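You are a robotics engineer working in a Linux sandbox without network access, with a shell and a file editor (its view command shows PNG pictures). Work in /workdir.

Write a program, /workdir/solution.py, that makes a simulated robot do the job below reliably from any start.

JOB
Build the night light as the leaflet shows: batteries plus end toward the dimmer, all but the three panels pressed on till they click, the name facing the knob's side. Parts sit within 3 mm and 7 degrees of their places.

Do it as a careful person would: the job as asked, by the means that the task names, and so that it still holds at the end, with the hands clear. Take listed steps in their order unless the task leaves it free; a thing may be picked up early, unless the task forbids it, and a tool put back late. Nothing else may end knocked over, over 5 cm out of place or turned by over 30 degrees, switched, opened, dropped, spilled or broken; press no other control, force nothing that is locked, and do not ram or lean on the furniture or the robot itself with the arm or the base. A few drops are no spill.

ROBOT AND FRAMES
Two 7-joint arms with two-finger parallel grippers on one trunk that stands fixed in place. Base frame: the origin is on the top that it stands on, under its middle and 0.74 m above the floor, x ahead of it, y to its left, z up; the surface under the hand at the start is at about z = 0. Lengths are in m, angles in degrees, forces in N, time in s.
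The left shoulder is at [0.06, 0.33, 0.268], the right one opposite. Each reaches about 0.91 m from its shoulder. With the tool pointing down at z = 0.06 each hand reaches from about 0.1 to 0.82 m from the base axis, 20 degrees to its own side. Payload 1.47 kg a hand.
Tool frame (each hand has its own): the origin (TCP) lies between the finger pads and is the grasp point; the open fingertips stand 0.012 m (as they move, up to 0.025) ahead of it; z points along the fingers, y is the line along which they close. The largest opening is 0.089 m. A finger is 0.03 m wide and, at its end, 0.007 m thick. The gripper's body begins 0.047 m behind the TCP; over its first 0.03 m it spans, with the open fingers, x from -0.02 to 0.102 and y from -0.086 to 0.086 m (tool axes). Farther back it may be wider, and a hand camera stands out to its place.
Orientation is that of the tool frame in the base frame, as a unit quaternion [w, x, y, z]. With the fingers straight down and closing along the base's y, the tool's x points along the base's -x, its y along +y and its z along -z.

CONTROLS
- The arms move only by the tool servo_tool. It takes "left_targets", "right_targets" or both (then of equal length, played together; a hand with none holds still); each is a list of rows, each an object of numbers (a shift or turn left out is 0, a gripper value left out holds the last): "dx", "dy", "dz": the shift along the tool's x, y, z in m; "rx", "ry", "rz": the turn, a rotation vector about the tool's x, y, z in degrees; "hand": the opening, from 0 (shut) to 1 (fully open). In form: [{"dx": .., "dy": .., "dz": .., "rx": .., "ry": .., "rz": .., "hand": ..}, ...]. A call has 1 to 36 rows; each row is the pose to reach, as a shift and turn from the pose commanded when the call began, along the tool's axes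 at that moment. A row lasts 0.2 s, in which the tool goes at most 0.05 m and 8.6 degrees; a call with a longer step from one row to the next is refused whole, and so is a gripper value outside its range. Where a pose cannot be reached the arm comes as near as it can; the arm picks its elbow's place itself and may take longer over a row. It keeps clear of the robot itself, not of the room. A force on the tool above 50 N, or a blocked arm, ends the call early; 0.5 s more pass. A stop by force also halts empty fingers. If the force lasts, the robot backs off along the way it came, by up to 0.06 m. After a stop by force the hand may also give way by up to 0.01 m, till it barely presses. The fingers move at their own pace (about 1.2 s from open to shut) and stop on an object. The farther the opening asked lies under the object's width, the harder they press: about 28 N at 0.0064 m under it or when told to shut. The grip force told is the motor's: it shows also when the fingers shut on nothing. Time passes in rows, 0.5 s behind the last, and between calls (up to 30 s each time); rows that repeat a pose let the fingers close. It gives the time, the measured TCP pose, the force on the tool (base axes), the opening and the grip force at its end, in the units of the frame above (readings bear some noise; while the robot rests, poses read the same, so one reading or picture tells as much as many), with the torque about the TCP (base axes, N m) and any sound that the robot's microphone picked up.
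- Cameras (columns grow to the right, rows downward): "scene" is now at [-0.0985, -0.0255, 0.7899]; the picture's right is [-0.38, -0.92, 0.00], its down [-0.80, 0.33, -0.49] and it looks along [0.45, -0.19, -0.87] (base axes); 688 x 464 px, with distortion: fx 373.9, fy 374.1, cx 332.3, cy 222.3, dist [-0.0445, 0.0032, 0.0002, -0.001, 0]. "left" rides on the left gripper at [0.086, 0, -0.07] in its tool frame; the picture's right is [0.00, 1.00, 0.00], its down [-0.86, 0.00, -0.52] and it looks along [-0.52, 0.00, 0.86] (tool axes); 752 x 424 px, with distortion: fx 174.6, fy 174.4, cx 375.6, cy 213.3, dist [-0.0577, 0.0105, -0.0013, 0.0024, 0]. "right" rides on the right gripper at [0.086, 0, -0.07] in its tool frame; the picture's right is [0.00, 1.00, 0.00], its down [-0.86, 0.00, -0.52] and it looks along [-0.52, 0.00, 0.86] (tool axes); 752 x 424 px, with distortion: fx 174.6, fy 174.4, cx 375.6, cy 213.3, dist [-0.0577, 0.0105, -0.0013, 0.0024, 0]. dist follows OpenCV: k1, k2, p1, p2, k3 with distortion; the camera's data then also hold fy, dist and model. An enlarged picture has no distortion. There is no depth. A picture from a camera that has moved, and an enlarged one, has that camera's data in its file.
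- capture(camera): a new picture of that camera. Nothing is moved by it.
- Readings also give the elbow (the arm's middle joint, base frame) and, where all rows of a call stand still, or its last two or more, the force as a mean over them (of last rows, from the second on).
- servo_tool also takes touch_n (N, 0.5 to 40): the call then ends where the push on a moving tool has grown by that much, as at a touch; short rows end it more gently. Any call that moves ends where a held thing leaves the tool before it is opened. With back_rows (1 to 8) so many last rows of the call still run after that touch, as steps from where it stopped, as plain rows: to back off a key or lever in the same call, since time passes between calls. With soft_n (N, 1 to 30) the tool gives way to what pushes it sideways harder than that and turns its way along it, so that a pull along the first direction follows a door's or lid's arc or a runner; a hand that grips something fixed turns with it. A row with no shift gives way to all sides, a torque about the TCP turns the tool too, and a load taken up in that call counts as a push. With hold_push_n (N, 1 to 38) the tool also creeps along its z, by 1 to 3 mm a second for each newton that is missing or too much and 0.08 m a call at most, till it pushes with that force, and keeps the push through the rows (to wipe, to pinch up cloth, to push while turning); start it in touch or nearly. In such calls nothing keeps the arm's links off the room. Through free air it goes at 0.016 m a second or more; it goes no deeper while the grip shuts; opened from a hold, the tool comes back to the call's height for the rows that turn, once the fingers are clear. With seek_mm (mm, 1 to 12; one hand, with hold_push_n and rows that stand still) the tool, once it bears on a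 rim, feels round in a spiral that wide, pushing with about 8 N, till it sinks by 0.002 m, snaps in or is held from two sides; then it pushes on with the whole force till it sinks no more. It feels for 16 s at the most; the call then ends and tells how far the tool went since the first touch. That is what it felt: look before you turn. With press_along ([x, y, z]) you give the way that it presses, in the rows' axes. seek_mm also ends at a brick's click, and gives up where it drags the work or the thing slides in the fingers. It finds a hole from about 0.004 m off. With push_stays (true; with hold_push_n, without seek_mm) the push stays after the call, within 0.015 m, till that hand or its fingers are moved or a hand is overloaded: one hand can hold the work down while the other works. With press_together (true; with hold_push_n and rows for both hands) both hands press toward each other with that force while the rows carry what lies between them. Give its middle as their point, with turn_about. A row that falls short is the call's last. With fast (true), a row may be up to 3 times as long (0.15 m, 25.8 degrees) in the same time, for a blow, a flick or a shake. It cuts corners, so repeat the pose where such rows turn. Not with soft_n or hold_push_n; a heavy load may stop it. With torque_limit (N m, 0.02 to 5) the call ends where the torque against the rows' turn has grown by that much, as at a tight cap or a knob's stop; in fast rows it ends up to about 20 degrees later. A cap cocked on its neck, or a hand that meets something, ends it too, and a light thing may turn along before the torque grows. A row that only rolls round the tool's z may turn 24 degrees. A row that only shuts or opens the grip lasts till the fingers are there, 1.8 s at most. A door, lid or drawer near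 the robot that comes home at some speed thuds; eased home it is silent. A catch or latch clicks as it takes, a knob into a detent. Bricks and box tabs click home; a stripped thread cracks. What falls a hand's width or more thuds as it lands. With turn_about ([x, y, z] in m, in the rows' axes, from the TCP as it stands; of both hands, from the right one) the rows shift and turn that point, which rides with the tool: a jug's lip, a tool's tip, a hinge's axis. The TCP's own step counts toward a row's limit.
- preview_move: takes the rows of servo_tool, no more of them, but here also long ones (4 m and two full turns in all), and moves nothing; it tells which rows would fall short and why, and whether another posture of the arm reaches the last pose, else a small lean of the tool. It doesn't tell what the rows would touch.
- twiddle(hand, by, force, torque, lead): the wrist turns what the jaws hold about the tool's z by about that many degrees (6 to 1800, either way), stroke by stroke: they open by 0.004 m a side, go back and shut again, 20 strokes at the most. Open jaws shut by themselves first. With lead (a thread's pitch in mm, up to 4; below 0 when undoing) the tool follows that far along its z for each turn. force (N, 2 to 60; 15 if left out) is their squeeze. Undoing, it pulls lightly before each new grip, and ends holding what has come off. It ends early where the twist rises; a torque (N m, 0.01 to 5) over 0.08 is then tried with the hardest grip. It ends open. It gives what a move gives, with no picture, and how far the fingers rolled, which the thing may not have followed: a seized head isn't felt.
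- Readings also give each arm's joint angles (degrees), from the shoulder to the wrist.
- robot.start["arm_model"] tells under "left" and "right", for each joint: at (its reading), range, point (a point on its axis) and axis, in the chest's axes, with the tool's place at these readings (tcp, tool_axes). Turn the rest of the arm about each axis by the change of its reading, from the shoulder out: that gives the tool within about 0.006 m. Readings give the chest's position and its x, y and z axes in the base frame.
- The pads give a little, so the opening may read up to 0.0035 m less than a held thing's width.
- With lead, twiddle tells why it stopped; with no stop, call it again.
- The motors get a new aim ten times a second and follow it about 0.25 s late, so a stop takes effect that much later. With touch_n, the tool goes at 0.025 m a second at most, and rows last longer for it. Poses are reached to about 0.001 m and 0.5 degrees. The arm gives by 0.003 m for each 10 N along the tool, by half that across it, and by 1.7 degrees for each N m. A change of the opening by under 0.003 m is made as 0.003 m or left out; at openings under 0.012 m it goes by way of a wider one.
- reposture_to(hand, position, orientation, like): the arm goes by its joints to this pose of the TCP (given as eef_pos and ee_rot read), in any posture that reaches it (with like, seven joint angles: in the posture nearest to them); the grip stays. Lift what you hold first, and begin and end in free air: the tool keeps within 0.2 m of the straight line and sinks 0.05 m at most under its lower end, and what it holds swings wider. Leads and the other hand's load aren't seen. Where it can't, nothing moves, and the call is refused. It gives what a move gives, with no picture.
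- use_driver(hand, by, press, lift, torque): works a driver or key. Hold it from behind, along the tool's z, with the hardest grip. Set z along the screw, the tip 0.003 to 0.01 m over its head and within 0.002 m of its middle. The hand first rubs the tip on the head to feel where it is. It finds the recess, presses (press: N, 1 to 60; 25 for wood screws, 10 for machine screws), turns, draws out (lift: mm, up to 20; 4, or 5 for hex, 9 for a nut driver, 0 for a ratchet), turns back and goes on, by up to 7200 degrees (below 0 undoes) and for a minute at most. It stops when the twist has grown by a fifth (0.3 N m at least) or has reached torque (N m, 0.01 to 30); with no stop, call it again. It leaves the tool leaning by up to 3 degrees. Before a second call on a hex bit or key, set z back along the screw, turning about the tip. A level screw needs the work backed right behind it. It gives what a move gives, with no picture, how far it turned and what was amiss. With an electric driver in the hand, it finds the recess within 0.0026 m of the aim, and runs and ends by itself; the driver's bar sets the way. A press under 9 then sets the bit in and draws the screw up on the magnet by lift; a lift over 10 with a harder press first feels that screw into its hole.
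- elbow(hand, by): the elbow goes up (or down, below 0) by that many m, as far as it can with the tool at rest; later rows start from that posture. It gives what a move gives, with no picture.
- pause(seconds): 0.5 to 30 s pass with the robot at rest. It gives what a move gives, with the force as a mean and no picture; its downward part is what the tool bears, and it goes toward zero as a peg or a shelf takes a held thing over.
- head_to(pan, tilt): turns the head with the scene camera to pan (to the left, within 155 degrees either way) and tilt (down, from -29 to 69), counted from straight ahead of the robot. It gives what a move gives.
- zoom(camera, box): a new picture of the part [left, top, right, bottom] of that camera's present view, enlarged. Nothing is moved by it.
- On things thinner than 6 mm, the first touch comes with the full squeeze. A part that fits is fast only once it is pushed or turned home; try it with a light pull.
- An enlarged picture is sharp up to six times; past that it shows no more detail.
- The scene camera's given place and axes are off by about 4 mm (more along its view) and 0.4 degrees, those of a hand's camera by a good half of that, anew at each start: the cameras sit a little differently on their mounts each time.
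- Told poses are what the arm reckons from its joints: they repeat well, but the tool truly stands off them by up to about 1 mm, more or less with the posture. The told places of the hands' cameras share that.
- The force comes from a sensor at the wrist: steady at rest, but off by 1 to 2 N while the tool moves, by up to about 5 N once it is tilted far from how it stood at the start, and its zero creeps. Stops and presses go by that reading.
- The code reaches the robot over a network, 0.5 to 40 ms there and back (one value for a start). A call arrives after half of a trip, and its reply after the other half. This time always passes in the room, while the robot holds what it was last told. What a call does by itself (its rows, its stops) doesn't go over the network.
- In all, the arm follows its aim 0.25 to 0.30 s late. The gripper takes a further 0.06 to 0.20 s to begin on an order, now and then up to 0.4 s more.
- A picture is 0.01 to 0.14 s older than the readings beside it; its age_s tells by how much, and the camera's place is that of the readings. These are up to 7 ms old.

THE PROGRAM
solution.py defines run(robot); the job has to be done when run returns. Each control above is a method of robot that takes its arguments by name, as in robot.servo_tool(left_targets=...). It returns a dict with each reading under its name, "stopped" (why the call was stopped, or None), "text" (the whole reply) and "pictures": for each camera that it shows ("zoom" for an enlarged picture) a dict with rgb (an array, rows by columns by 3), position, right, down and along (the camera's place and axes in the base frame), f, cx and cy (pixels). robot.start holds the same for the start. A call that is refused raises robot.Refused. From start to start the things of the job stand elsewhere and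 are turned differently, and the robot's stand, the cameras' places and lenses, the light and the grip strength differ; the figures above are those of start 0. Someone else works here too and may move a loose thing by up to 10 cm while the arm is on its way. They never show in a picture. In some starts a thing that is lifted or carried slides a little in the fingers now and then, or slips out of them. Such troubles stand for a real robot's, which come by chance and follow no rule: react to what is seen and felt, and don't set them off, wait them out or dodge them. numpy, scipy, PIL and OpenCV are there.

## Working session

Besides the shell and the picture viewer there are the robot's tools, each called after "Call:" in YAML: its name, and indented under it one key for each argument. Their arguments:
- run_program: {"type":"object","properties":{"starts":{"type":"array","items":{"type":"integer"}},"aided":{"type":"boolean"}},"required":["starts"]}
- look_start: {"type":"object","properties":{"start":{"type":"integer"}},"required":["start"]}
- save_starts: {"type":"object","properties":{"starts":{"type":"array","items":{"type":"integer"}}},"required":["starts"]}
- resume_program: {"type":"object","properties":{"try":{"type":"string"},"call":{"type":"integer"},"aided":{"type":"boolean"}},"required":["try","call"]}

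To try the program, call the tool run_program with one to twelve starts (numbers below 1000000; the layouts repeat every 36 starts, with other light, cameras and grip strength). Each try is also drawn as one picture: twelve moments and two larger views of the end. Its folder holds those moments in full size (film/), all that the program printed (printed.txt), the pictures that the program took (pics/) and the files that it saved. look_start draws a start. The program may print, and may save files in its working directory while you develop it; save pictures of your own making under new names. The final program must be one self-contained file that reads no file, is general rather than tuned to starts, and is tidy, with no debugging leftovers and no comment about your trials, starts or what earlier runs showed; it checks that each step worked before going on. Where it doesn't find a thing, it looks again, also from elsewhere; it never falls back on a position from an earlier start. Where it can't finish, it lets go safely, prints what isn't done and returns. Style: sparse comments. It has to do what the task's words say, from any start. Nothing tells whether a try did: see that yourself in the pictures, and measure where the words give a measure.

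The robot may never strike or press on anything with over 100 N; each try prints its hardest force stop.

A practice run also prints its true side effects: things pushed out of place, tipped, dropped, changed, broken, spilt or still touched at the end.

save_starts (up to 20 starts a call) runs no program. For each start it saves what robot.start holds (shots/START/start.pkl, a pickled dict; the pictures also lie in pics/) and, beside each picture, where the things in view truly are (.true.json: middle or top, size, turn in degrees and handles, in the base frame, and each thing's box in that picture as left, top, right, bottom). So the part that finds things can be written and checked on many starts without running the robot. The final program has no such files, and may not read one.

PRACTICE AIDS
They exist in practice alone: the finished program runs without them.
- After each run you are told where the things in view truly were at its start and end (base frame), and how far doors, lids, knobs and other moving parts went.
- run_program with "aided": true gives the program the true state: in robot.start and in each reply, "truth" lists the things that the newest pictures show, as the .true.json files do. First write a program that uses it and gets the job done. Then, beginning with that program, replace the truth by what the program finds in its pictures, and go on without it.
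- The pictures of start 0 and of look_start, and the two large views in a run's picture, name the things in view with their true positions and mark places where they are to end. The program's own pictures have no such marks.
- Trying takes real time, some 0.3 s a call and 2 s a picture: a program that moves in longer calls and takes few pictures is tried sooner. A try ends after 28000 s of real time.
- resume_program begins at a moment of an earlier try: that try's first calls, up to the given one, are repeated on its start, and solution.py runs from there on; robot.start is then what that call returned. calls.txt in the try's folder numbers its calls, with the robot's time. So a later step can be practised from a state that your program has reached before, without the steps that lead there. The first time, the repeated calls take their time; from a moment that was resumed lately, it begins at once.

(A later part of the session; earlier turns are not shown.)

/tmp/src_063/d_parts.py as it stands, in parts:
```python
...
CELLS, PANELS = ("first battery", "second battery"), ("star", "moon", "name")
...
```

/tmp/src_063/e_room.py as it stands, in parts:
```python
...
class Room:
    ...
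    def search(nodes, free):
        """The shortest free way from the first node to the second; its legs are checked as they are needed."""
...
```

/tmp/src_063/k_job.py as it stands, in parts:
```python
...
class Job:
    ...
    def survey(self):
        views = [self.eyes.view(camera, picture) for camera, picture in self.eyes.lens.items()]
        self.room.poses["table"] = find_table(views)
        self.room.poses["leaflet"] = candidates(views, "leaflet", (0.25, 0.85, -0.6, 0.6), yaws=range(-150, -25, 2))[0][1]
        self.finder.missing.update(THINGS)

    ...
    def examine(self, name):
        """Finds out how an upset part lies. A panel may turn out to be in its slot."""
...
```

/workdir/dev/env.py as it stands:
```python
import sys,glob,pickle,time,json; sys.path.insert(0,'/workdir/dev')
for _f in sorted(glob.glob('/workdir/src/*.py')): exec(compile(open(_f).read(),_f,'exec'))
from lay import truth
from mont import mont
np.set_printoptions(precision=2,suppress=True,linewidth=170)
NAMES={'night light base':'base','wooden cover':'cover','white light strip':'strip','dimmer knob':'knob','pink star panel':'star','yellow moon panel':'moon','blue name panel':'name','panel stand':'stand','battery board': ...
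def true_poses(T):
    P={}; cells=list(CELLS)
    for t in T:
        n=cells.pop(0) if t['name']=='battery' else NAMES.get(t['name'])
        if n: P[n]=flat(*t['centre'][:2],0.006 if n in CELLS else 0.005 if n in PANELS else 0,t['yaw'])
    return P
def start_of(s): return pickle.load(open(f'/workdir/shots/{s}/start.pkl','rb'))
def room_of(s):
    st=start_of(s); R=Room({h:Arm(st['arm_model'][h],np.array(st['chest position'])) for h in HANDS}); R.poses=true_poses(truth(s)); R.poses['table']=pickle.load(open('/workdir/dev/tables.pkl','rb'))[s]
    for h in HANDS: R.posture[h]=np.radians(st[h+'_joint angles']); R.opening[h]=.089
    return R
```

Call:
run_program:
  starts: [534,535,536,537,538,539,540,541,542,543,544,545]

```text
start 534: the program ran to its end; ended at 2459 s after 1931 calls; force stops 0; side effects: none; picture: runs/064_start534/film.png
truly, at the start (base frame, m): night light base middle [0.399, 0.013, 0.026], turned 86.0 degrees; yellow moon panel middle [0.44, -0.263, 0.046], turned -79.0 degrees; blue name panel middle [0.458, -0.356, 0.06], turned -79.0 degrees; pink star panel middle [0.425, -0.189, 0.046], turned -79.0 degrees; battery middle [0.128, -0.011, 0.013], turned -58.0 degrees; battery middle [0.171, 0.015, 0.013], turned -58.0 degrees; white light strip middle [0.469, 0.211, 0.007], turned -140.0 degrees; wooden cover middle [0.14, -0.168, 0.018], turned 144.0 degrees; dimmer knob middle [0.152, 0.104, 0.009], turned -89.0 degrees; leaflet middle [0.635, -0.156, 0.133], turned -91.0 degrees; panel stand middle [0.443, -0.283, 0.009], turned -79.0 degrees; battery board middle [0.149, 0.001, 0.005], turned -58.0 degrees
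truly, at the end (base frame, m): night light base middle [0.399, 0.012, 0.026], turned 85.0 degrees; yellow moon panel middle [0.38, -0.05, 0.073], turned -95.0 degrees; blue name panel middle [0.386, 0.013, 0.087], turned 85.0 degrees; pink star panel middle [0.425, -0.189, 0.046], turned -79.0 degrees; battery middle [0.41, 0.013, 0.024], turned 85.0 degrees; battery middle [0.405, -0.049, 0.024], turned 86.0 degrees; white light strip middle [0.386, 0.013, 0.024], turned -95.0 degrees; wooden cover middle [0.399, 0.012, 0.026], turned 85.0 degrees; dimmer knob middle [0.415, 0.079, 0.053], turned -91.0 degrees
Trouble: the star is not where it seemed to be.
Trouble: the star is not where it seemed to be.
Trouble: the star is not found.
Trouble: the star is not found.
Trouble: the star is not found.
Trouble: the star is not found.
Trouble: the star is not found.
Trouble: the star is not found.
Trouble: the star is not found.
Trouble: the star is not found.
Trouble: the star is not found.
Trouble: the star is not found.
Trouble: the star is not found.
Trouble: the star is not found.
Trouble: the star is not found.
Trouble: the star is not found.
Trouble: the star is not found.
Trouble: the star is not found.
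Trouble: the star is not found.
Trouble: the star is not found.
Trouble: the star is not found.
Trouble: the star is not found.
Not done: star.

start 535: the program ran to its end; ended at 634 s after 557 calls; force stops 0; side effects: none; picture: runs/064_start535/film.png
truly, at the start (base frame, m): night light base middle [0.268, -0.123, 0.026], turned -92.0 degrees; yellow moon panel middle [0.335, -0.386, 0.046], turned -114.0 degrees; blue name panel middle [0.296, -0.473, 0.06], turned -114.0 degrees; pink star panel middle [0.366, -0.318, 0.046], turned -114.0 degrees; battery middle [0.215, 0.075, 0.013], turned -104.0 degrees; battery middle [0.263, 0.063, 0.013], turned -104.0 degrees; white light strip middle [0.275, 0.203, 0.007], turned -33.0 degrees; wooden cover middle [0.119, -0.107, 0.018], turned -85.0 degrees; dimmer knob middle [0.396, 0.067, 0.009], turned 123.0 degrees; leaflet middle [0.585, -0.147, 0.133], turned -90.0 degrees; panel stand middle [0.327, -0.404, 0.009], turned -114.0 degrees; battery board middle [0.238, 0.069, 0.005], turned -104.0 degrees
truly, at the end (base frame, m): night light base middle [0.268, -0.123, 0.026], turned -92.0 degrees; yellow moon panel middle [0.283, -0.059, 0.073], turned -92.0 degrees; blue name panel middle [0.28, -0.123, 0.087], turned -92.0 degrees; pink star panel middle [0.279, -0.187, 0.073], turned -92.0 degrees; battery middle [0.257, -0.124, 0.024], turned -92.0 degrees; battery middle [0.258, -0.062, 0.024], turned -92.0 degrees; white light strip middle [0.281, -0.123, 0.024], turned -92.0 degrees; wooden cover middle [0.268, -0.123, 0.026], turned -92.0 degrees; dimmer knob middle [0.255, -0.19, 0.053], turned 119.0 degrees
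The night light is built.

start 536: the program ran to its end; ended at 664 s after 599 calls; force stops 0; side effects: none; picture: runs/064_start536/film.png
truly, at the start (base frame, m): night light base middle [0.426, 0.262, 0.026], turned -107.0 degrees; yellow moon panel middle [0.426, -0.232, 0.046], turned -103.0 degrees; blue name panel middle [0.405, -0.325, 0.06], turned -103.0 degrees; pink star panel middle [0.443, -0.159, 0.046], turned -103.0 degrees; battery middle [0.234, 0.085, 0.013], turned -98.0 degrees; battery middle [0.283, 0.078, 0.013], turned -98.0 degrees; white light strip middle [0.402, 0.053, 0.007], turned 41.0 degrees; wooden cover middle [0.194, -0.095, 0.018], turned 65.0 degrees; dimmer knob middle [0.266, 0.167, 0.009], turned 83.0 degrees; leaflet middle [0.634, 0.017, 0.133], turned -87.0 degrees; panel stand middle [0.422, -0.252, 0.009], turned -103.0 degrees; battery board middle [0.258, 0.082, 0.005], turned -98.0 degrees; stock carton middle [0.65, 0.59, 0.04], turned -97.0 degrees
truly, at the end (base frame, m): night light base middle [0.425, 0.262, 0.026], turned -106.0 degrees; yellow moon panel middle [0.456, 0.319, 0.073], turned -107.0 degrees; blue name panel middle [0.438, 0.258, 0.087], turned -107.0 degrees; pink star panel middle [0.42, 0.197, 0.073], turned -107.0 degrees; battery middle [0.414, 0.263, 0.025], turned -106.0 degrees; battery middle [0.431, 0.322, 0.024], turned -106.0 degrees; white light strip middle [0.438, 0.258, 0.024], turned 74.0 degrees; wooden cover middle [0.425, 0.262, 0.026], turned -107.0 degrees; dimmer knob middle [0.395, 0.2, 0.053], turned 72.0 degrees
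The night light is built.

start 537: the program ran to its end; ended at 615 s after 533 calls; force stops 0; side effects: none; picture: runs/064_start537/film.png
truly, at the start (base frame, m): night light base middle [0.21, -0.03, 0.026], turned -90.0 degrees; yellow moon panel middle [0.351, -0.248, 0.046], turned -97.0 degrees; blue name panel middle [0.339, -0.343, 0.06], turned -97.0 degrees; pink star panel middle [0.361, -0.174, 0.046], turned -97.0 degrees; battery middle [0.078, 0.113, 0.013], turned -95.0 degrees; battery middle [0.128, 0.108, 0.013], turned -95.0 degrees; white light strip middle [0.352, 0.044, 0.007], turned -66.0 degrees; wooden cover middle [0.205, -0.261, 0.018], turned 127.0 degrees; dimmer knob middle [0.321, -0.086, 0.009], turned 7.0 degrees; leaflet middle [0.511, 0.072, 0.133], turned -89.0 degrees; panel stand middle [0.349, -0.268, 0.009], turned -97.0 degrees; battery board middle [0.102, 0.111, 0.005], turned -95.0 degrees
truly, at the end (base frame, m): night light base middle [0.21, -0.03, 0.026], turned -90.0 degrees; yellow moon panel middle [0.223, 0.034, 0.073], turned -90.0 degrees; blue name panel middle [0.223, -0.03, 0.087], turned -90.0 degrees; pink star panel middle [0.223, -0.093, 0.073], turned -90.0 degrees; white light strip middle [0.223, -0.03, 0.024], turned -90.0 degrees; wooden cover middle [0.21, -0.03, 0.026], turned -90.0 degrees; dimmer knob middle [0.199, -0.098, 0.053], turned 67.0 degrees
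The night light is built.

start 538: the program ran to its end; ended at 759 s after 616 calls; force stops 0; side effects: none; picture: runs/064_start538/film.png
truly, at the start (base frame, m): night light base middle [0.356, 0.032, 0.026], turned -149.0 degrees; yellow moon panel middle [0.404, -0.218, 0.046], turned -106.0 degrees; blue name panel middle [0.377, -0.309, 0.06], turned -106.0 degrees; pink star panel middle [0.425, -0.146, 0.046], turned -106.0 degrees; battery middle [0.326, 0.281, 0.013], turned -118.0 degrees; battery middle [0.37, 0.258, 0.013], turned -118.0 degrees; white light strip middle [0.158, 0.039, 0.007], turned -54.0 degrees; wooden cover middle [0.19, -0.226, 0.018], turned -70.0 degrees; dimmer knob middle [0.212, 0.183, 0.009], turned 38.0 degrees; battery board middle [0.347, 0.27, 0.005], turned -118.0 degrees; panel stand middle [0.398, -0.237, 0.009], turned -106.0 degrees; leaflet middle [0.612, -0.045, 0.133], turned -87.0 degrees; stock carton middle [0.65, 0.59, 0.04], turned -97.0 degrees
truly, at the end (base frame, m): night light base middle [0.357, 0.032, 0.026], turned -150.0 degrees; yellow moon panel middle [0.418, 0.053, 0.073], turned -150.0 degrees; blue name panel middle [0.363, 0.021, 0.087], turned -150.0 degrees; pink star panel middle [0.308, -0.012, 0.073], turned -149.0 degrees; battery middle [0.349, 0.041, 0.024], turned -150.0 degrees; battery middle [0.403, 0.072, 0.024], turned -149.0 degrees; wooden cover middle [0.357, 0.032, 0.026], turned -149.0 degrees; dimmer knob middle [0.292, 0.007, 0.053], turned -80.0 degrees
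Trouble: the left arm has no free way.
Trouble: the left arm has no free way.
Trouble: the knob is not seen well from near.
Trouble: the knob lies differently.
The night light is built.

start 539: the program ran to its end; ended at 664 s after 584 calls; force stops 0; side effects: none; picture: runs/064_start539/film.png
truly, at the start (base frame, m): night light base middle [0.367, -0.098, 0.026], turned -174.0 degrees; yellow moon panel middle [0.343, -0.293, 0.046], turned -82.0 degrees; blue name panel middle [0.357, -0.387, 0.06], turned -82.0 degrees; pink star panel middle [0.333, -0.219, 0.046], turned -82.0 degrees; battery middle [0.122, 0.112, 0.013], turned -108.0 degrees; battery middle [0.169, 0.097, 0.013], turned -108.0 degrees; white light strip middle [0.327, 0.054, 0.007], turned 126.0 degrees; wooden cover middle [0.16, -0.186, 0.018], turned -89.0 degrees; dimmer knob middle [0.172, -0.004, 0.009], turned -122.0 degrees; leaflet middle [0.611, -0.193, 0.133], turned -92.0 degrees; panel stand middle [0.346, -0.313, 0.009], turned -82.0 degrees; battery board middle [0.145, 0.105, 0.005], turned -108.0 degrees; pillar candle middle [0.65, -0.65, 0.055], turned -83.0 degrees
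truly, at the end (base frame, m): night light base middle [0.367, -0.099, 0.026], turned -174.0 degrees; yellow moon panel middle [0.431, -0.105, 0.073], turned -174.0 degrees; blue name panel middle [0.368, -0.111, 0.087], turned -174.0 degrees; pink star panel middle [0.304, -0.118, 0.073], turned -174.0 degrees; battery middle [0.363, -0.088, 0.024], turned -174.0 degrees; battery middle [0.425, -0.082, 0.024], turned -174.0 degrees; white light strip middle [0.368, -0.112, 0.024], turned -174.0 degrees; wooden cover middle [0.367, -0.099, 0.026], turned -174.0 degrees; dimmer knob middle [0.298, -0.095, 0.053], turned -57.0 degrees
The night light is built.

start 540: the program ran to its end; ended at 668 s after 579 calls; force stops 0; side effects: none; picture: runs/064_start540/film.png
truly, at the start (base frame, m): night light base middle [0.192, -0.173, 0.026], turned -60.0 degrees; yellow moon panel middle [0.42, -0.412, 0.046], turned -91.0 degrees; blue name panel middle [0.418, -0.507, 0.06], turned -91.0 degrees; pink star panel middle [0.421, -0.337, 0.046], turned -91.0 degrees; battery middle [0.288, 0.016, 0.013], turned -78.0 degrees; battery middle [0.337, 0.027, 0.013], turned -78.0 degrees; white light strip middle [0.418, -0.008, 0.007], turned 75.0 degrees; wooden cover middle [0.266, -0.471, 0.018], turned 26.0 degrees; dimmer knob middle [0.39, -0.129, 0.009], turned 76.0 degrees; leaflet middle [0.576, -0.109, 0.133], turned -93.0 degrees; battery board middle [0.311, 0.021, 0.005], turned -78.0 degrees; panel stand middle [0.419, -0.432, 0.009], turned -91.0 degrees
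truly, at the end (base frame, m): night light base middle [0.192, -0.173, 0.026], turned -60.0 degrees; yellow moon panel middle [0.172, -0.111, 0.073], turned -60.0 degrees; blue name panel middle [0.203, -0.167, 0.087], turned -60.0 degrees; pink star panel middle [0.235, -0.222, 0.073], turned -60.0 degrees; battery middle [0.153, -0.126, 0.025], turned -60.0 degrees; battery middle [0.183, -0.18, 0.024], turned -61.0 degrees; white light strip middle [0.203, -0.166, 0.024], turned 120.0 degrees; wooden cover middle [0.192, -0.173, 0.026], turned -60.0 degrees; dimmer knob middle [0.216, -0.237, 0.053], turned -13.0 degrees
The night light is built.

start 541: the program ran to its end; ended at 655 s after 588 calls; force stops 0; side effects: none; picture: runs/064_start541/film.png
truly, at the start (base frame, m): night light base middle [0.308, -0.261, 0.026], turned -162.0 degrees; yellow moon panel middle [0.37, -0.478, 0.046], turned -83.0 degrees; blue name panel middle [0.381, -0.572, 0.06], turned -83.0 degrees; pink star panel middle [0.361, -0.403, 0.046], turned -83.0 degrees; battery middle [0.165, -0.097, 0.013], turned -117.0 degrees; battery middle [0.209, -0.12, 0.013], turned -117.0 degrees; white light strip middle [0.4, 0.039, 0.007], turned 174.0 degrees; wooden cover middle [0.099, -0.501, 0.018], turned -147.0 degrees; dimmer knob middle [0.067, -0.068, 0.009], turned -136.0 degrees; battery board middle [0.186, -0.108, 0.005], turned -117.0 degrees; panel stand middle [0.372, -0.498, 0.009], turned -83.0 degrees; leaflet middle [0.593, -0.27, 0.133], turned -82.0 degrees
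truly, at the end (base frame, m): night light base middle [0.308, -0.26, 0.026], turned -162.0 degrees; yellow moon panel middle [0.373, -0.253, 0.073], turned -162.0 degrees; blue name panel middle [0.312, -0.273, 0.087], turned -162.0 degrees; pink star panel middle [0.251, -0.293, 0.073], turned -162.0 degrees; battery middle [0.362, -0.232, 0.024], turned -162.0 degrees; battery middle [0.303, -0.251, 0.024], turned -163.0 degrees; white light strip middle [0.312, -0.273, 0.024], turned -162.0 degrees; wooden cover middle [0.308, -0.26, 0.026], turned -162.0 degrees; dimmer knob middle [0.24, -0.271, 0.053], turned -86.0 degrees
The night light is built.

start 542: the program ran to its end; ended at 663 s after 590 calls; force stops 0; side effects: none; picture: runs/064_start542/film.png
truly, at the start (base frame, m): night light base middle [0.235, -0.246, 0.026], turned 89.0 degrees; yellow moon panel middle [0.371, -0.359, 0.046], turned -106.0 degrees; blue name panel middle [0.344, -0.45, 0.06], turned -106.0 degrees; pink star panel middle [0.391, -0.287, 0.046], turned -106.0 degrees; battery middle [0.179, -0.001, 0.013], turned -109.0 degrees; battery middle [0.226, -0.017, 0.013], turned -109.0 degrees; white light strip middle [0.121, 0.097, 0.007], turned 2.0 degrees; wooden cover middle [0.377, -0.104, 0.018], turned -50.0 degrees; dimmer knob middle [0.392, 0.114, 0.009], turned -75.0 degrees; leaflet middle [0.629, -0.095, 0.133], turned -92.0 degrees; panel stand middle [0.365, -0.378, 0.009], turned -106.0 degrees; battery board middle [0.202, -0.009, 0.005], turned -109.0 degrees; pillar candle middle [0.65, -0.7, 0.055], turned -83.0 degrees
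truly, at the end (base frame, m): night light base middle [0.235, -0.246, 0.026], turned 89.0 degrees; yellow moon panel middle [0.221, -0.309, 0.073], turned 89.0 degrees; blue name panel middle [0.222, -0.245, 0.087], turned 89.0 degrees; pink star panel middle [0.223, -0.182, 0.073], turned 89.0 degrees; battery middle [0.246, -0.244, 0.024], turned 89.0 degrees; wooden cover middle [0.235, -0.246, 0.026], turned 89.0 degrees; dimmer knob middle [0.247, -0.178, 0.053], turned -74.0 degrees
The night light is built.

start 543: the program ran to its end; ended at 755 s after 680 calls; force stops 0; side effects: none; picture: runs/064_start543/film.png
truly, at the start (base frame, m): night light base middle [0.295, -0.064, 0.026], turned 166.0 degrees; yellow moon panel middle [0.491, -0.199, 0.046], turned -43.0 degrees; blue name panel middle [0.56, -0.265, 0.06], turned -43.0 degrees; pink star panel middle [0.436, -0.148, 0.046], turned -43.0 degrees; battery middle [0.118, 0.037, 0.013], turned -54.0 degrees; battery middle [0.159, 0.067, 0.013], turned -54.0 degrees; white light strip middle [0.146, -0.242, 0.007], turned -86.0 degrees; wooden cover middle [0.328, -0.31, 0.018], turned 29.0 degrees; dimmer knob middle [0.087, 0.132, 0.009], turned 6.0 degrees; leaflet middle [0.482, 0.027, 0.133], turned -47.0 degrees; panel stand middle [0.505, -0.213, 0.009], turned -43.0 degrees; battery board middle [0.138, 0.051, 0.005], turned -54.0 degrees
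truly, at the end (base frame, m): night light base middle [0.293, -0.063, 0.026], turned 166.0 degrees; yellow moon panel middle [0.352, -0.091, 0.073], turned 166.0 degrees; blue name panel middle [0.29, -0.076, 0.087], turned 166.0 degrees; pink star panel middle [0.227, -0.06, 0.073], turned 166.0 degrees; battery middle [0.294, -0.052, 0.024], turned 166.0 degrees; white light strip middle [0.29, -0.076, 0.024], turned 166.0 degrees; wooden cover middle [0.293, -0.063, 0.026], turned 166.0 degrees; dimmer knob middle [0.23, -0.036, 0.053], turned 20.0 degrees
Trouble: the cover has not gone in.
The night light is built.

start 544: the program ran to its end; ended at 660 s after 577 calls; force stops 0; side effects: none; picture: runs/064_start544/film.png
truly, at the start (base frame, m): night light base middle [0.333, -0.176, 0.026], turned 153.0 degrees; yellow moon panel middle [0.444, -0.424, 0.046], turned -106.0 degrees; blue name panel middle [0.418, -0.516, 0.06], turned -106.0 degrees; pink star panel middle [0.465, -0.352, 0.046], turned -106.0 degrees; battery middle [0.26, 0.029, 0.013], turned -102.0 degrees; battery middle [0.309, 0.019, 0.013], turned -102.0 degrees; white light strip middle [0.404, 0.104, 0.007], turned -64.0 degrees; wooden cover middle [0.234, -0.38, 0.018], turned -59.0 degrees; dimmer knob middle [0.191, -0.164, 0.009], turned -79.0 degrees; battery board middle [0.283, 0.025, 0.005], turned -102.0 degrees; panel stand middle [0.439, -0.443, 0.009], turned -106.0 degrees; leaflet middle [0.631, -0.309, 0.133], turned -89.0 degrees; pillar candle middle [0.65, -0.75, 0.055], turned -83.0 degrees
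truly, at the end (base frame, m): night light base middle [0.333, -0.175, 0.026], turned 153.0 degrees; yellow moon panel middle [0.385, -0.215, 0.073], turned 154.0 degrees; blue name panel middle [0.327, -0.187, 0.087], turned 154.0 degrees; pink star panel middle [0.27, -0.158, 0.073], turned 154.0 degrees; battery middle [0.337, -0.165, 0.024], turned 154.0 degrees; battery middle [0.392, -0.192, 0.025], turned 154.0 degrees; white light strip middle [0.328, -0.187, 0.024], turned -26.0 degrees; wooden cover middle [0.333, -0.175, 0.026], turned 154.0 degrees; dimmer knob middle [0.278, -0.135, 0.053], turned -15.0 degrees
Trouble: the strip is not seen well from near.
Trouble: the strip lies differently.
The night light is built.

start 545: the program ran to its end; ended at 1537 s after 1118 calls; force stops 0; side effects: none; picture: runs/064_start545/film.png
truly, at the start (base frame, m): night light base middle [0.348, 0.013, 0.026], turned 145.0 degrees; yellow moon panel middle [0.389, -0.204, 0.046], turned -90.0 degrees; blue name panel middle [0.389, -0.299, 0.06], turned -90.0 degrees; pink star panel middle [0.39, -0.129, 0.046], turned -90.0 degrees; battery middle [0.112, 0.132, 0.013], turned -84.0 degrees; battery middle [0.161, 0.137, 0.013], turned -84.0 degrees; white light strip middle [0.362, 0.196, 0.007], turned 156.0 degrees; wooden cover middle [0.144, -0.121, 0.018], turned -93.0 degrees; dimmer knob middle [0.137, 0.054, 0.009], turned 80.0 degrees; panel stand middle [0.389, -0.224, 0.009], turned -90.0 degrees; leaflet middle [0.58, -0.024, 0.133], turned -93.0 degrees; battery board middle [0.135, 0.134, 0.005], turned -84.0 degrees
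truly, at the end (base frame, m): night light base middle [0.319, 0.043, 0.026], turned 139.0 degrees; yellow moon panel middle [0.359, -0.008, 0.073], turned 139.0 degrees; blue name panel middle [0.31, 0.034, 0.087], turned 139.0 degrees; pink star panel middle [0.262, 0.076, 0.073], turned 139.0 degrees; battery middle [0.325, 0.053, 0.024], turned 139.0 degrees; white light strip middle [0.31, 0.034, 0.024], turned 139.0 degrees; wooden cover middle [0.319, 0.043, 0.026], turned 139.0 degrees; dimmer knob middle [0.275, 0.096, 0.053], turned 65.0 degrees
Trouble: stopped in row 1 (right hand): the held thing left the tool; the commanded pose is now the measured one.
Trouble: stopped (left hand): the held thing left the tool; the commanded pose is now the measured one.
Trouble: no hand can take the star.
Trouble: no hand can take the star.
Trouble: no hand can take the star.
Trouble: no hand can take the star.
Trouble: the fingers missed the star.
Trouble: the fingers missed the star.
Trouble: the right hand met something.
Trouble: the moon lies differently.
The night light is built.
```

```bash
cd /workdir; cmp solution.py /tmp/final_063.py; ls runs/064_start534/pics | grep png | sed 's/.png//' | tr '\n' ' ' | cut -c1-1200; cat src/g_search.py | sed -n 1,110p
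```

```text
000_left 000_right 000_scene 009_zoom 010_zoom 013_scene 014_zoom 015_zoom 016_zoom 017_zoom 018_zoom 019_zoom 029_zoom 037_zoom 044_zoom 052_zoom 060_zoom 068_zoom 073_zoom 082_zoom 095_zoom 099_zoom 1000_zoom 1001_zoom 1006_zoom 1012_zoom 1018_zoom 1024_zoom 1031_zoom 1037_zoom 1043_zoom 1050_zoom 1057_zoom 1063_zoom 1070_scene 1071_zoom 1072_zoom 1073_zoom 1074_zoom 1075_zoom 1076_zoom 1081_zoom 1087_zoom 1093_zoom 1099_zoom 1106_zoom 1112_zoom 1118_zoom 1125_zoom 1132_zoom 1138_zoom 1145_scene 1146_zoom 1147_zoom 1148_zoom 1149_zoom 1150_zoom 1151_zoom 1156_zoom 1162_zoom 1168_zoom 1174_zoom 1181_zoom 1187_zoom 1193_zoom 1200_zoom 1207_zoom 120_zoom 1214_scene 1215_zoom 1216_zoom 1217_zoom 1218_zoom 1219_zoom 121_zoom 1220_zoom 1225_zoom 1231_zoom 1237_zoom 1243_zoom 1250_zoom 1256_zoom 1262_zoom 1268_zoom 1277_scene 1278_zoom 1279_zoom 1280_zoom 1281_zoom 1282_zoom 1283_zoom 1288_zoom 1294_zoom 1300_zoom 1306_zoom 1313_zoom 1319_zoom 1325_zoom 1332_scene 1333_zoom 1334_zoom 1335_zoom 1336_zoom 1337_zoom 1338_zoom 1343_zoom 1349_zoom 1355_zoom 1361_zoom 1368_zoom 1374_zoom 1380_zoom 1386_zoom 1393_zoom 139_zoom 1400_zoom 1407_scene 1408_zoom 1409_zoom 1410_zoom 1411_zoom 1412_z


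# ---------------------------------------------------------------- finding things in pictures

def marks(kind, inside, outside, place=np.eye(4)):
    """Points in mm that should, and that should not, look like kind; each set weighs one in all."""
    return [(kind, point, sign / len(points)) for points, sign in ((inside, 1), (outside, -1))
            for point in apply(place, np.reshape(points, (-1, 3)) * MM)]


def patch(kind, length, width, z, x=0.0, y=0.0, rim=7.0):
    along = x + np.linspace(-1, 1, int(length / 25) + 3) * (length / 2 - 4)
    across = y + np.linspace(-1, 1, int(width / 20) + 1 + (width > 20)) * (width / 2 - 4) * (width > 20)
    outside = [(a, y + side * (width / 2 + rim), z) for a in along for side in (-1, 1)]
    outside += [(x + side * (length / 2 + rim), b, z) for b in across for side in (-1, 1)] * 2
    return marks(kind, [(a, b, z) for a in along for b in across], outside)


def on_face(points):
    return [(u, v, 0) for u, v in points]


def leaflet_marks():
    blank = on_face([(-150, 235), (-150, 160), (-50, 160), (50, 160), (150, 155), (145, 110), (145, 30), (50, 22),
                     (-185, 105), (-115, 95), (90, 115), (50, 240), (140, 245)])
    wood = on_face([(120, 215), (145, 210), (170, 203), (115, 68), (140, 66), (165, 66), (20, 68), (45, 62),
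                    (70, 54), (-180, 45), (-150, 28), (-125, 40)])
    black = on_face([(-180, 201), (-165, 198), (-150, 194), (-138, 189), (-120, 186)])
    sky = on_face([(-48, 94), (-55, 80), (53, 102), (53, 85)])
    found = marks("wood", wood, blank, SHEET) * 2 + marks("black", black, blank, SHEET) + marks("sky", sky, blank, SHEET)
    return [(kind, point, weight / 4) for kind, point, weight in found]


def panel_marks(kind, height, radius):
    inside = [(0, 20), (0, 34), *circle(0, height, 0.45 * radius, 5, 90)]
    outside = [(-radius - 6, 20), (radius + 6, 20), *circle(0, height, radius + 7, 5, -20, 220)]
    return marks(kind, on_face(inside), on_face(outside), UPRIGHT)


MARKS = {
    "base": patch("black", 196, 58, 8), "cover": patch("wood", 196, 58, 34, rim=12),
    "stand": patch("wood", 260, 50, 14, rim=10), "board": patch("wood", 90, 100, 6),
    **dict.fromkeys(CELLS, patch("cell", 34.6, 14, 8, x=-7.1, rim=5)),
    "strip": marks("led", [(14 * i, 0, 13.6) for i in range(-5, 6)],
                   [(14 * i, y, 13.6) for i, y in ((-6, 0), (6, 0), *itertools.product((-4, 0, 4), (-1, 1)))
                    for y in [12 * y]]),
    "star": panel_marks("pink", 56, 22), "moon": panel_marks("yellow", 59, 23), "name": panel_marks("sky", 74, 36),
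    "leaflet": leaflet_marks(),
}


def candidates(views, name, area, rest=np.eye(4), yaws=range(0, 360, 5), count=4):
    """The likeliest poses, with their merits, of a thing that rests somewhere in area (x0, x1, y0, y1)."""
    step = 0.004 if name == "leaflet" else 0.002
    probes = [(kind, apply(rest, point), weight) for kind, point, weight in MARKS[name]]
    pad = int(max(np.hypot(*point[:2]) for _, point, _ in probes) / step) + 2
    xs, ys = np.arange(area[0], area[1], step), np.arange(area[2], area[3], step)
    grid = np.stack(np.meshgrid(np.arange(-pad, len(xs) + pad) * step + xs[0],
                                np.arange(-pad, len(ys) + pad) * step + ys[0], [0.0], indexing="ij"), -1)[:, :, 0]

    @functools.cache
    def level(kind, z):
        total, seen = 0.0, 1e-6
        for view in views:
            pixels = view.pixels(grid + z * UP)
            clear = view.sample(pixels, view.clear)
            total, seen = total + clear * view.sample(pixels, view.likeness[kind]), seen + clear
        return cv2.dilate(total / seen, None, iterations=int(kind == "led"))

    best, best_yaw = np.full((len(xs), len(ys)), -1.0), np.zeros((len(xs), len(ys)))
    for yaw in yaws:
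        merit, spin = np.zeros(best.shape, np.float32), turn("z", yaw)
        for kind, point, weight in probes:
            i, j = pad + np.round((spin @ point)[:2] / step).astype(int)
            merit += np.float32(weight) * level(kind, round(point[2] / step) * step)[i:i + len(xs), j:j + len(ys)]
        merit = cv2.GaussianBlur(merit, (0, 0), 1.0)
        best_yaw[merit > best] = yaw
        best = np.maximum(best, merit)
    found = []
    for _ in range(count):
        i, j = np.unravel_index(best.argmax(), best.shape)
        found.append((best[i, j], flat(xs[i], ys[j], 0, best_yaw[i, j]) @ rest))
        best[max(i - 10, 0):i + 11, max(j - 10, 0):j + 11] = -1
    return found


def colour_of(name):
    return KINDS[PLAIN.get(name, SOLIDS[name])[0].kind]


def tumbled(views, name, point, random, count=80):
    """Likely poses of a part that lies any way near point, by how its shape covers its colour in all views."""
    solids, (middle, half) = PLAIN.get(name, SOLIDS[name]), BULK[name][0]
    maps = [view.likeness[colour_of(name)] * view.clear for view in views]

    def colour(points):
        return np.mean([view.sample(view.pixels(points), image) for view, image in zip(views, maps)], 0)

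    near = random.uniform(-1, 1, (9000, 3)) * (half + 0.014) * (1, name in PLAIN, 1)
    out = np.min([np.max(apply(middle, near) @ solid.normals.T - solid.offsets, 1) for solid in solids], 0)
    rim = 0.007 if name == "strip" else 0.003
    probes = np.vstack([near[(out < 0) & (out > -0.004 if name in PLAIN else True)][:70],
                        near[(out > rim) & (out < rim + 0.005)][:70]])
    cloud = random.uniform(np.r_[point[:2] - 0.14, 0], np.r_[point[:2] + 0.14, 0.11], (300, 400, 3))
    weights = np.float64(colour(cloud)).ravel() ** 8 + 1e-9
    places = random.choice(cloud.reshape(-1, 3), (20000, 1), p=weights / weights.sum())
    spins = Rotation.random(20000, random).as_matrix()[:, None]
    for scale in (1.4, 1, 1, 0.7, 0.7, 0.5, 0.5, 0.4, 0.3, 0.2, 0.15, 0.1, 0.1):
        points = probes @ np.swapaxes(spins, 2, 3) + places[:, :, None]
        inside, outside = np.moveaxis(colour(points.reshape(-1, 140, 3)).reshape(*places.shape[:2], 2, -1).mean(-1), -1, 0)
```

View /workdir/runs/064_start534/pics/000_scene.png

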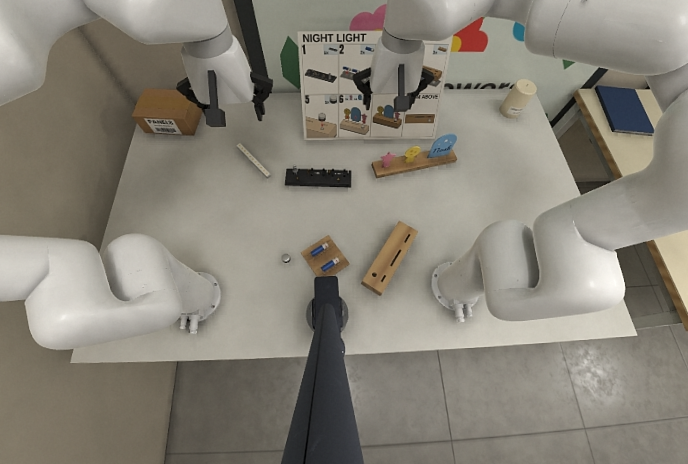

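```bash
cd /workdir && cat > exp/mode_find.py <<'EOF'


def run(robot):
    job = Job(robot); job.survey()
    for _ in range(2):
        try:
            job.search({'base'}); _print('missing', job.finder.missing, 'upset', job.finder.upset)
            for name in PANELS:
                if name in job.finder.upset - job.finder.missing: job.examine(name)
        except Trouble as t: _print(t)
        if not job.finder.missing | job.finder.upset: break
EOF
python3 dev/build.py exp/dbg.py exp/mode_find.py; sed -n 110,159p src/g_search.py
```

```text
        inside, outside = np.moveaxis(colour(points.reshape(-1, 140, 3)).reshape(*places.shape[:2], 2, -1).mean(-1), -1, 0)
        merits = inside - (0.5 if name == "cover" else 1) * outside - 10 * np.maximum(-points[:, :, :70, 2].min(-1), 0)
        rows = np.argsort(-merits.max(1))[:count]
        best = rows, merits[rows].argmax(1)
        sway = np.r_[np.full(3, 0.005), 0.009 / np.maximum(np.hypot(np.roll(half, 1), np.roll(half, 2)), 0.03)]
        steps = random.normal(size=(count, 30, 6)) * sway * scale * (np.arange(30) > 0)[:, None]
        spins = spins[best][:, None] @ Rotation.from_rotvec(steps[..., 3:].reshape(-1, 3)).as_matrix().reshape(count, -1, 3, 3)
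        places = places[best][:, None] + steps[..., :3]
    corners, poses = np.vstack([solid.corners for solid in solids]), []
    for pose in (frame(place, spin) @ inv(middle) for place, spin in zip(places[:, 0], spins[:, 0])):
        if all(cdist(apply(pose, corners), apply(known, corners)).min(1).max() > 0.006 for known in poses):
            poses.append(pose)
    return poses[:16]


def blots(views, kind, area, height):
    """The width, the root of the area and the place of each patch of that colour in area, if it is at that height."""
    for view in views:
        _, _, boxes, middles = cv2.connectedComponentsWithStats(np.uint8(view.likeness[kind] > 0.5))
        rays = view.rays(middles)
        reaches = (view.eye[2] - height) / np.maximum(-rays[:, 2], 0.01)
        points = view.eye + reaches[:, None] * rays + 0.005 * rays * (1, 1, 0)
        sizes = np.c_[boxes[:, 2:4].max(1), np.sqrt(boxes[:, 4])] * (reaches * (rays @ view.pose[:3, 2]) / view.focal)[:, None]
        for (x, y, _), (width, size), shown in list(zip(points, sizes, view.shows(middles)))[1:]:
            if shown and area[0] < x < area[1] and area[2] < y < area[3]:
                yield width, size, flat(x, y)


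def find_table(views, step=0.005, reach=1.4):
    """The pose of the table top's middle, from where its four edges show. Its x points to the back wall."""
    offsets = np.arange(-reach, reach, step)
    grid = np.stack(np.meshgrid(offsets, offsets, [0.0], indexing="ij"), -1)[:, :, 0]
    slopes, seen = 0.0, 0.3
    for view in views:
        pixels = view.pixels(grid)
        light = cv2.GaussianBlur(np.log(view.sample(pixels, view.smooth).sum(-1) + 60), (0, 0), 1.0)
        clear = cv2.erode(np.float32(view.shows(pixels)), np.ones((7, 7)))[..., None]
        slope = np.stack(np.gradient(light), -1)
        slopes, seen = slopes + clear * slope / (np.linalg.norm(slope, axis=-1, keepdims=True) + 0.02), seen + clear
    slopes, (deep, wide) = np.float32(slopes / seen), np.round(TABLE_SIZE / 2 / step).astype(int)
    options = []
    for yaw in np.arange(-60, 60.1, 1.0):
        spin = turn("z", yaw)
        rows, columns = np.moveaxis(np.float32((grid @ spin.T + reach)[..., :2] / step), -1, 0)
        ahead, left = np.moveaxis(cv2.remap(slopes, columns, rows, cv2.INTER_LINEAR) @ spin[:2, :2], -1, 0)
        ahead, left = cv2.blur(ahead, (2 * wide + 1, 1)), cv2.blur(left, (1, 2 * deep + 1))
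        merit = np.roll(ahead, deep, 0) - np.roll(ahead, -deep, 0) + np.roll(left, wide, 1) - np.roll(left, -wide, 1)
        merit[np.any(np.abs(grid[..., :2]) > TABLE_SIZE / 2, -1)] = -1
        options.append((merit.max(), frame(spin @ grid.reshape(-1, 3)[merit.argmax()], spin)))
    return max(options, key=lambda option: option[0])[1]
```

Call:
run_program:
  starts: [534]
  aided: true

```text
start 534: the program ran to its end; ended at 123 s after 91 calls; force stops 0; side effects: none; picture: runs/065_start534/film.png
truly, at the start (base frame, m): night light base middle [0.399, 0.013, 0.026], turned 86.0 degrees; yellow moon panel middle [0.44, -0.263, 0.046], turned -79.0 degrees; blue name panel middle [0.458, -0.356, 0.06], turned -79.0 degrees; pink star panel middle [0.425, -0.189, 0.046], turned -79.0 degrees; battery middle [0.128, -0.011, 0.013], turned -58.0 degrees; battery middle [0.171, 0.015, 0.013], turned -58.0 degrees; white light strip middle [0.469, 0.211, 0.007], turned -140.0 degrees; wooden cover middle [0.14, -0.168, 0.018], turned 144.0 degrees; dimmer knob middle [0.152, 0.104, 0.009], turned -89.0 degrees; leaflet middle [0.635, -0.156, 0.133], turned -91.0 degrees; panel stand middle [0.443, -0.283, 0.009], turned -79.0 degrees; battery board middle [0.149, 0.001, 0.005], turned -58.0 degrees
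truly, at the end (base frame, m): night light base middle [0.399, 0.013, 0.026], turned 86.0 degrees; yellow moon panel middle [0.44, -0.263, 0.046], turned -79.0 degrees; blue name panel middle [0.458, -0.356, 0.06], turned -79.0 degrees; pink star panel middle [0.425, -0.189, 0.046], turned -79.0 degrees; battery middle [0.128, -0.011, 0.013], turned -58.0 degrees; battery middle [0.171, 0.015, 0.013], turned -58.0 degrees; white light strip middle [0.469, 0.211, 0.007], turned -140.0 degrees; wooden cover middle [0.14, -0.168, 0.018], turned 144.0 degrees; dimmer knob middle [0.152, 0.104, 0.009], turned -89.0 degrees; leaflet middle [0.635, -0.156, 0.133], turned -91.0 degrees; panel stand middle [0.443, -0.283, 0.009], turned -79.0 degrees; battery board middle [0.149, 0.001, 0.005], turned -58.0 degrees
missing set() upset {'name', 'star', 'moon'}
the star is not where it seemed to be
missing set() upset {'name', 'star', 'moon'}
the star is not where it seemed to be
```

```bash
cd /workdir && cut -c1-170 runs/065_start534/log.txt | head -50; cat dev/vw.py
```

```text
[17/9]    recognise base 8 ['1.71/z0/t0']
[17/9]   stock base [406.6  16.4   0. ] 85.3 err [ 4.  -7.3] -0.7 tilt 0
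[17/9]    recognise stand 4 []
[17/9]    recognise board 4 ['1.55/z0/t0']
[17/9]   stock board [156.9   5.7   0. ] -57.9
[17/9]    recognise cover 28 ['1.86/z0/t0', '1.37/z0/t0']
[17/9]   stock cover [ 146.4 -164.2    0. ] 144.2 err [-2.9 -6.9  0. ] 0.2 tilt 0
[17/9]    recognise strip 14 ['1.75/z0/t0', '1.65/z0/t0', '1.63/z0/t0', '1.54/z0/t0', '1.50/z0/t0']
[17/9]   stock strip [476.9 214.    0. ] -140.2 err [-8.   2.7 -0.2] -0.2 tilt 0
[17/9]   stock star [ 465.7 -198.4    0. ] 0.0 err [40.7 -9.4 -5. ] 79.0 tilt 0
[17/9]   stock moon [ 482.8 -274.5    0. ] 0.0 err [ 42.8 -11.5  -5. ] 79.0 tilt 0
[17/9]    recognise first battery 16 ['1.49/z6/t0', '1.34/z6/t0']
[17/9]   stock first battery [179.5  19.2   6. ] -58.2 err [0.9 9.4 0. ] -0.2 tilt 9
[17/9]    recognise second battery 16 ['1.34/z6/t0']
[17/9]   stock second battery [136.7  -7.4   6. ] -58.5 err [1.5 9.4 0. ] -0.5 tilt 9
[17/9]    recognise knob 9 ['1.45/z0/t0']
[17/9]   stock knob [160.5 108.7   0. ] 0.0 err [ 8.5  4.7 -0.5] 89.0 tilt 0
[25/10]    recognise stand 4 []
[31/11]    recognise stand 0 []
[37/12]    recognise stand 4 []
[43/13]    recognise stand 4 ['1.27/z0/t0', '1.26/z0/t0', '1.25/z0/t0']
[43/13]   stock stand [ 178.1 -227.8    0. ] -35.6
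[50/14]   stock name [ 496.7 -352.1    0. ] 0.0 err [38.7  3.9 -5. ] 79.0 tilt 0
[65/17]    recognise star 16 []
[77/24]   stock star [ 465.7 -198.4    0. ] 0.0 err [40.7 -9.4 -5. ] 79.0 tilt 0
[91/27]    recognise star 16 []
from env import *
def load(run,n):
    d=pickle.load(open(glob.glob(f'/workdir/runs/{run}/v{n}.pkl')[0],'rb')); rgb=cv2.imdecode(d['jpg'],1)
    v=View(np.float32(rgb),d['pose'],d['focal'],d['centre']); v.rough=d['camera']=='scene'; v.clear=np.float32(np.unpackbits(d['clear'])[:rgb.shape[0]*rgb.shape[1]].reshape(rgb.shape[:2])); return v,d
class FB: pass
def finder_of(d):
    R=Room({}); R.poses=dict(d['poses']); R.load=dict(d['load']); R.built=list(d['built']); R.done=list(d.get('done',[])); R.opening=d['opening']
    e=FB(); e.room=R; e.body=FB(); e.body.tool=d['tool']; return Finder(e)
def log(*a,level=1): print(*a)
def report(*a): pass
import env; env.log=log; env.report=report
def draw(v,d,wires=True):
    im=np.ascontiguousarray(np.uint8(v.rgb*(.6+.4*v.clear[...,None]))[:,:,::-1])
    if wires:
        G=dict(d['poses']); G.update({l[0]:d['tool'][h]@l[1] for h,l in d['load'].items() if l})
        for n,P in G.items():
            o=outline_in(v,SOLIDS[n],P,[(SOLIDS[m],Q) for m,Q in G.items() if m!=n]) if n not in ('leaflet','table') else None
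            if o:
                for p in v.pixels(apply(P,o['point'])): cv2.circle(im,tuple(np.int32(p*8)),10,(0,255,0),-1,cv2.LINE_AA,3)
    return im
if __name__=='__main__':
    run,cols,sc=sys.argv[1],int(sys.argv[2]),float(sys.argv[3]); ims=[]
    for n in sys.argv[4:]:
        im=draw(*load(run,n.rstrip('r')),not n.endswith('r')); cv2.putText(im,n,(5,22),0,.8,(0,0,255),2); ims.append(im)
    mont(ims,'/workdir/pics/m.png',cols,sc)
```

```bash
cd /workdir; ls; wc -l src/*; cp /tmp/final_063.py solution.py; wc solution.py
```

```text
dev
exp
pics
runs
shots
solution.py
src
start0
    84 src/a_geom.py
   285 src/b_solids.py
   121 src/c_arms.py
   181 src/d_parts.py
   306 src/e_room.py
   119 src/f_body.py
   159 src/g_search.py
    75 src/h_eyes.py
   256 src/i_plans.py
   358 src/j_finder.py
   496 src/k_job.py
  2440 total
  2420  15410 125418 solution.py
```

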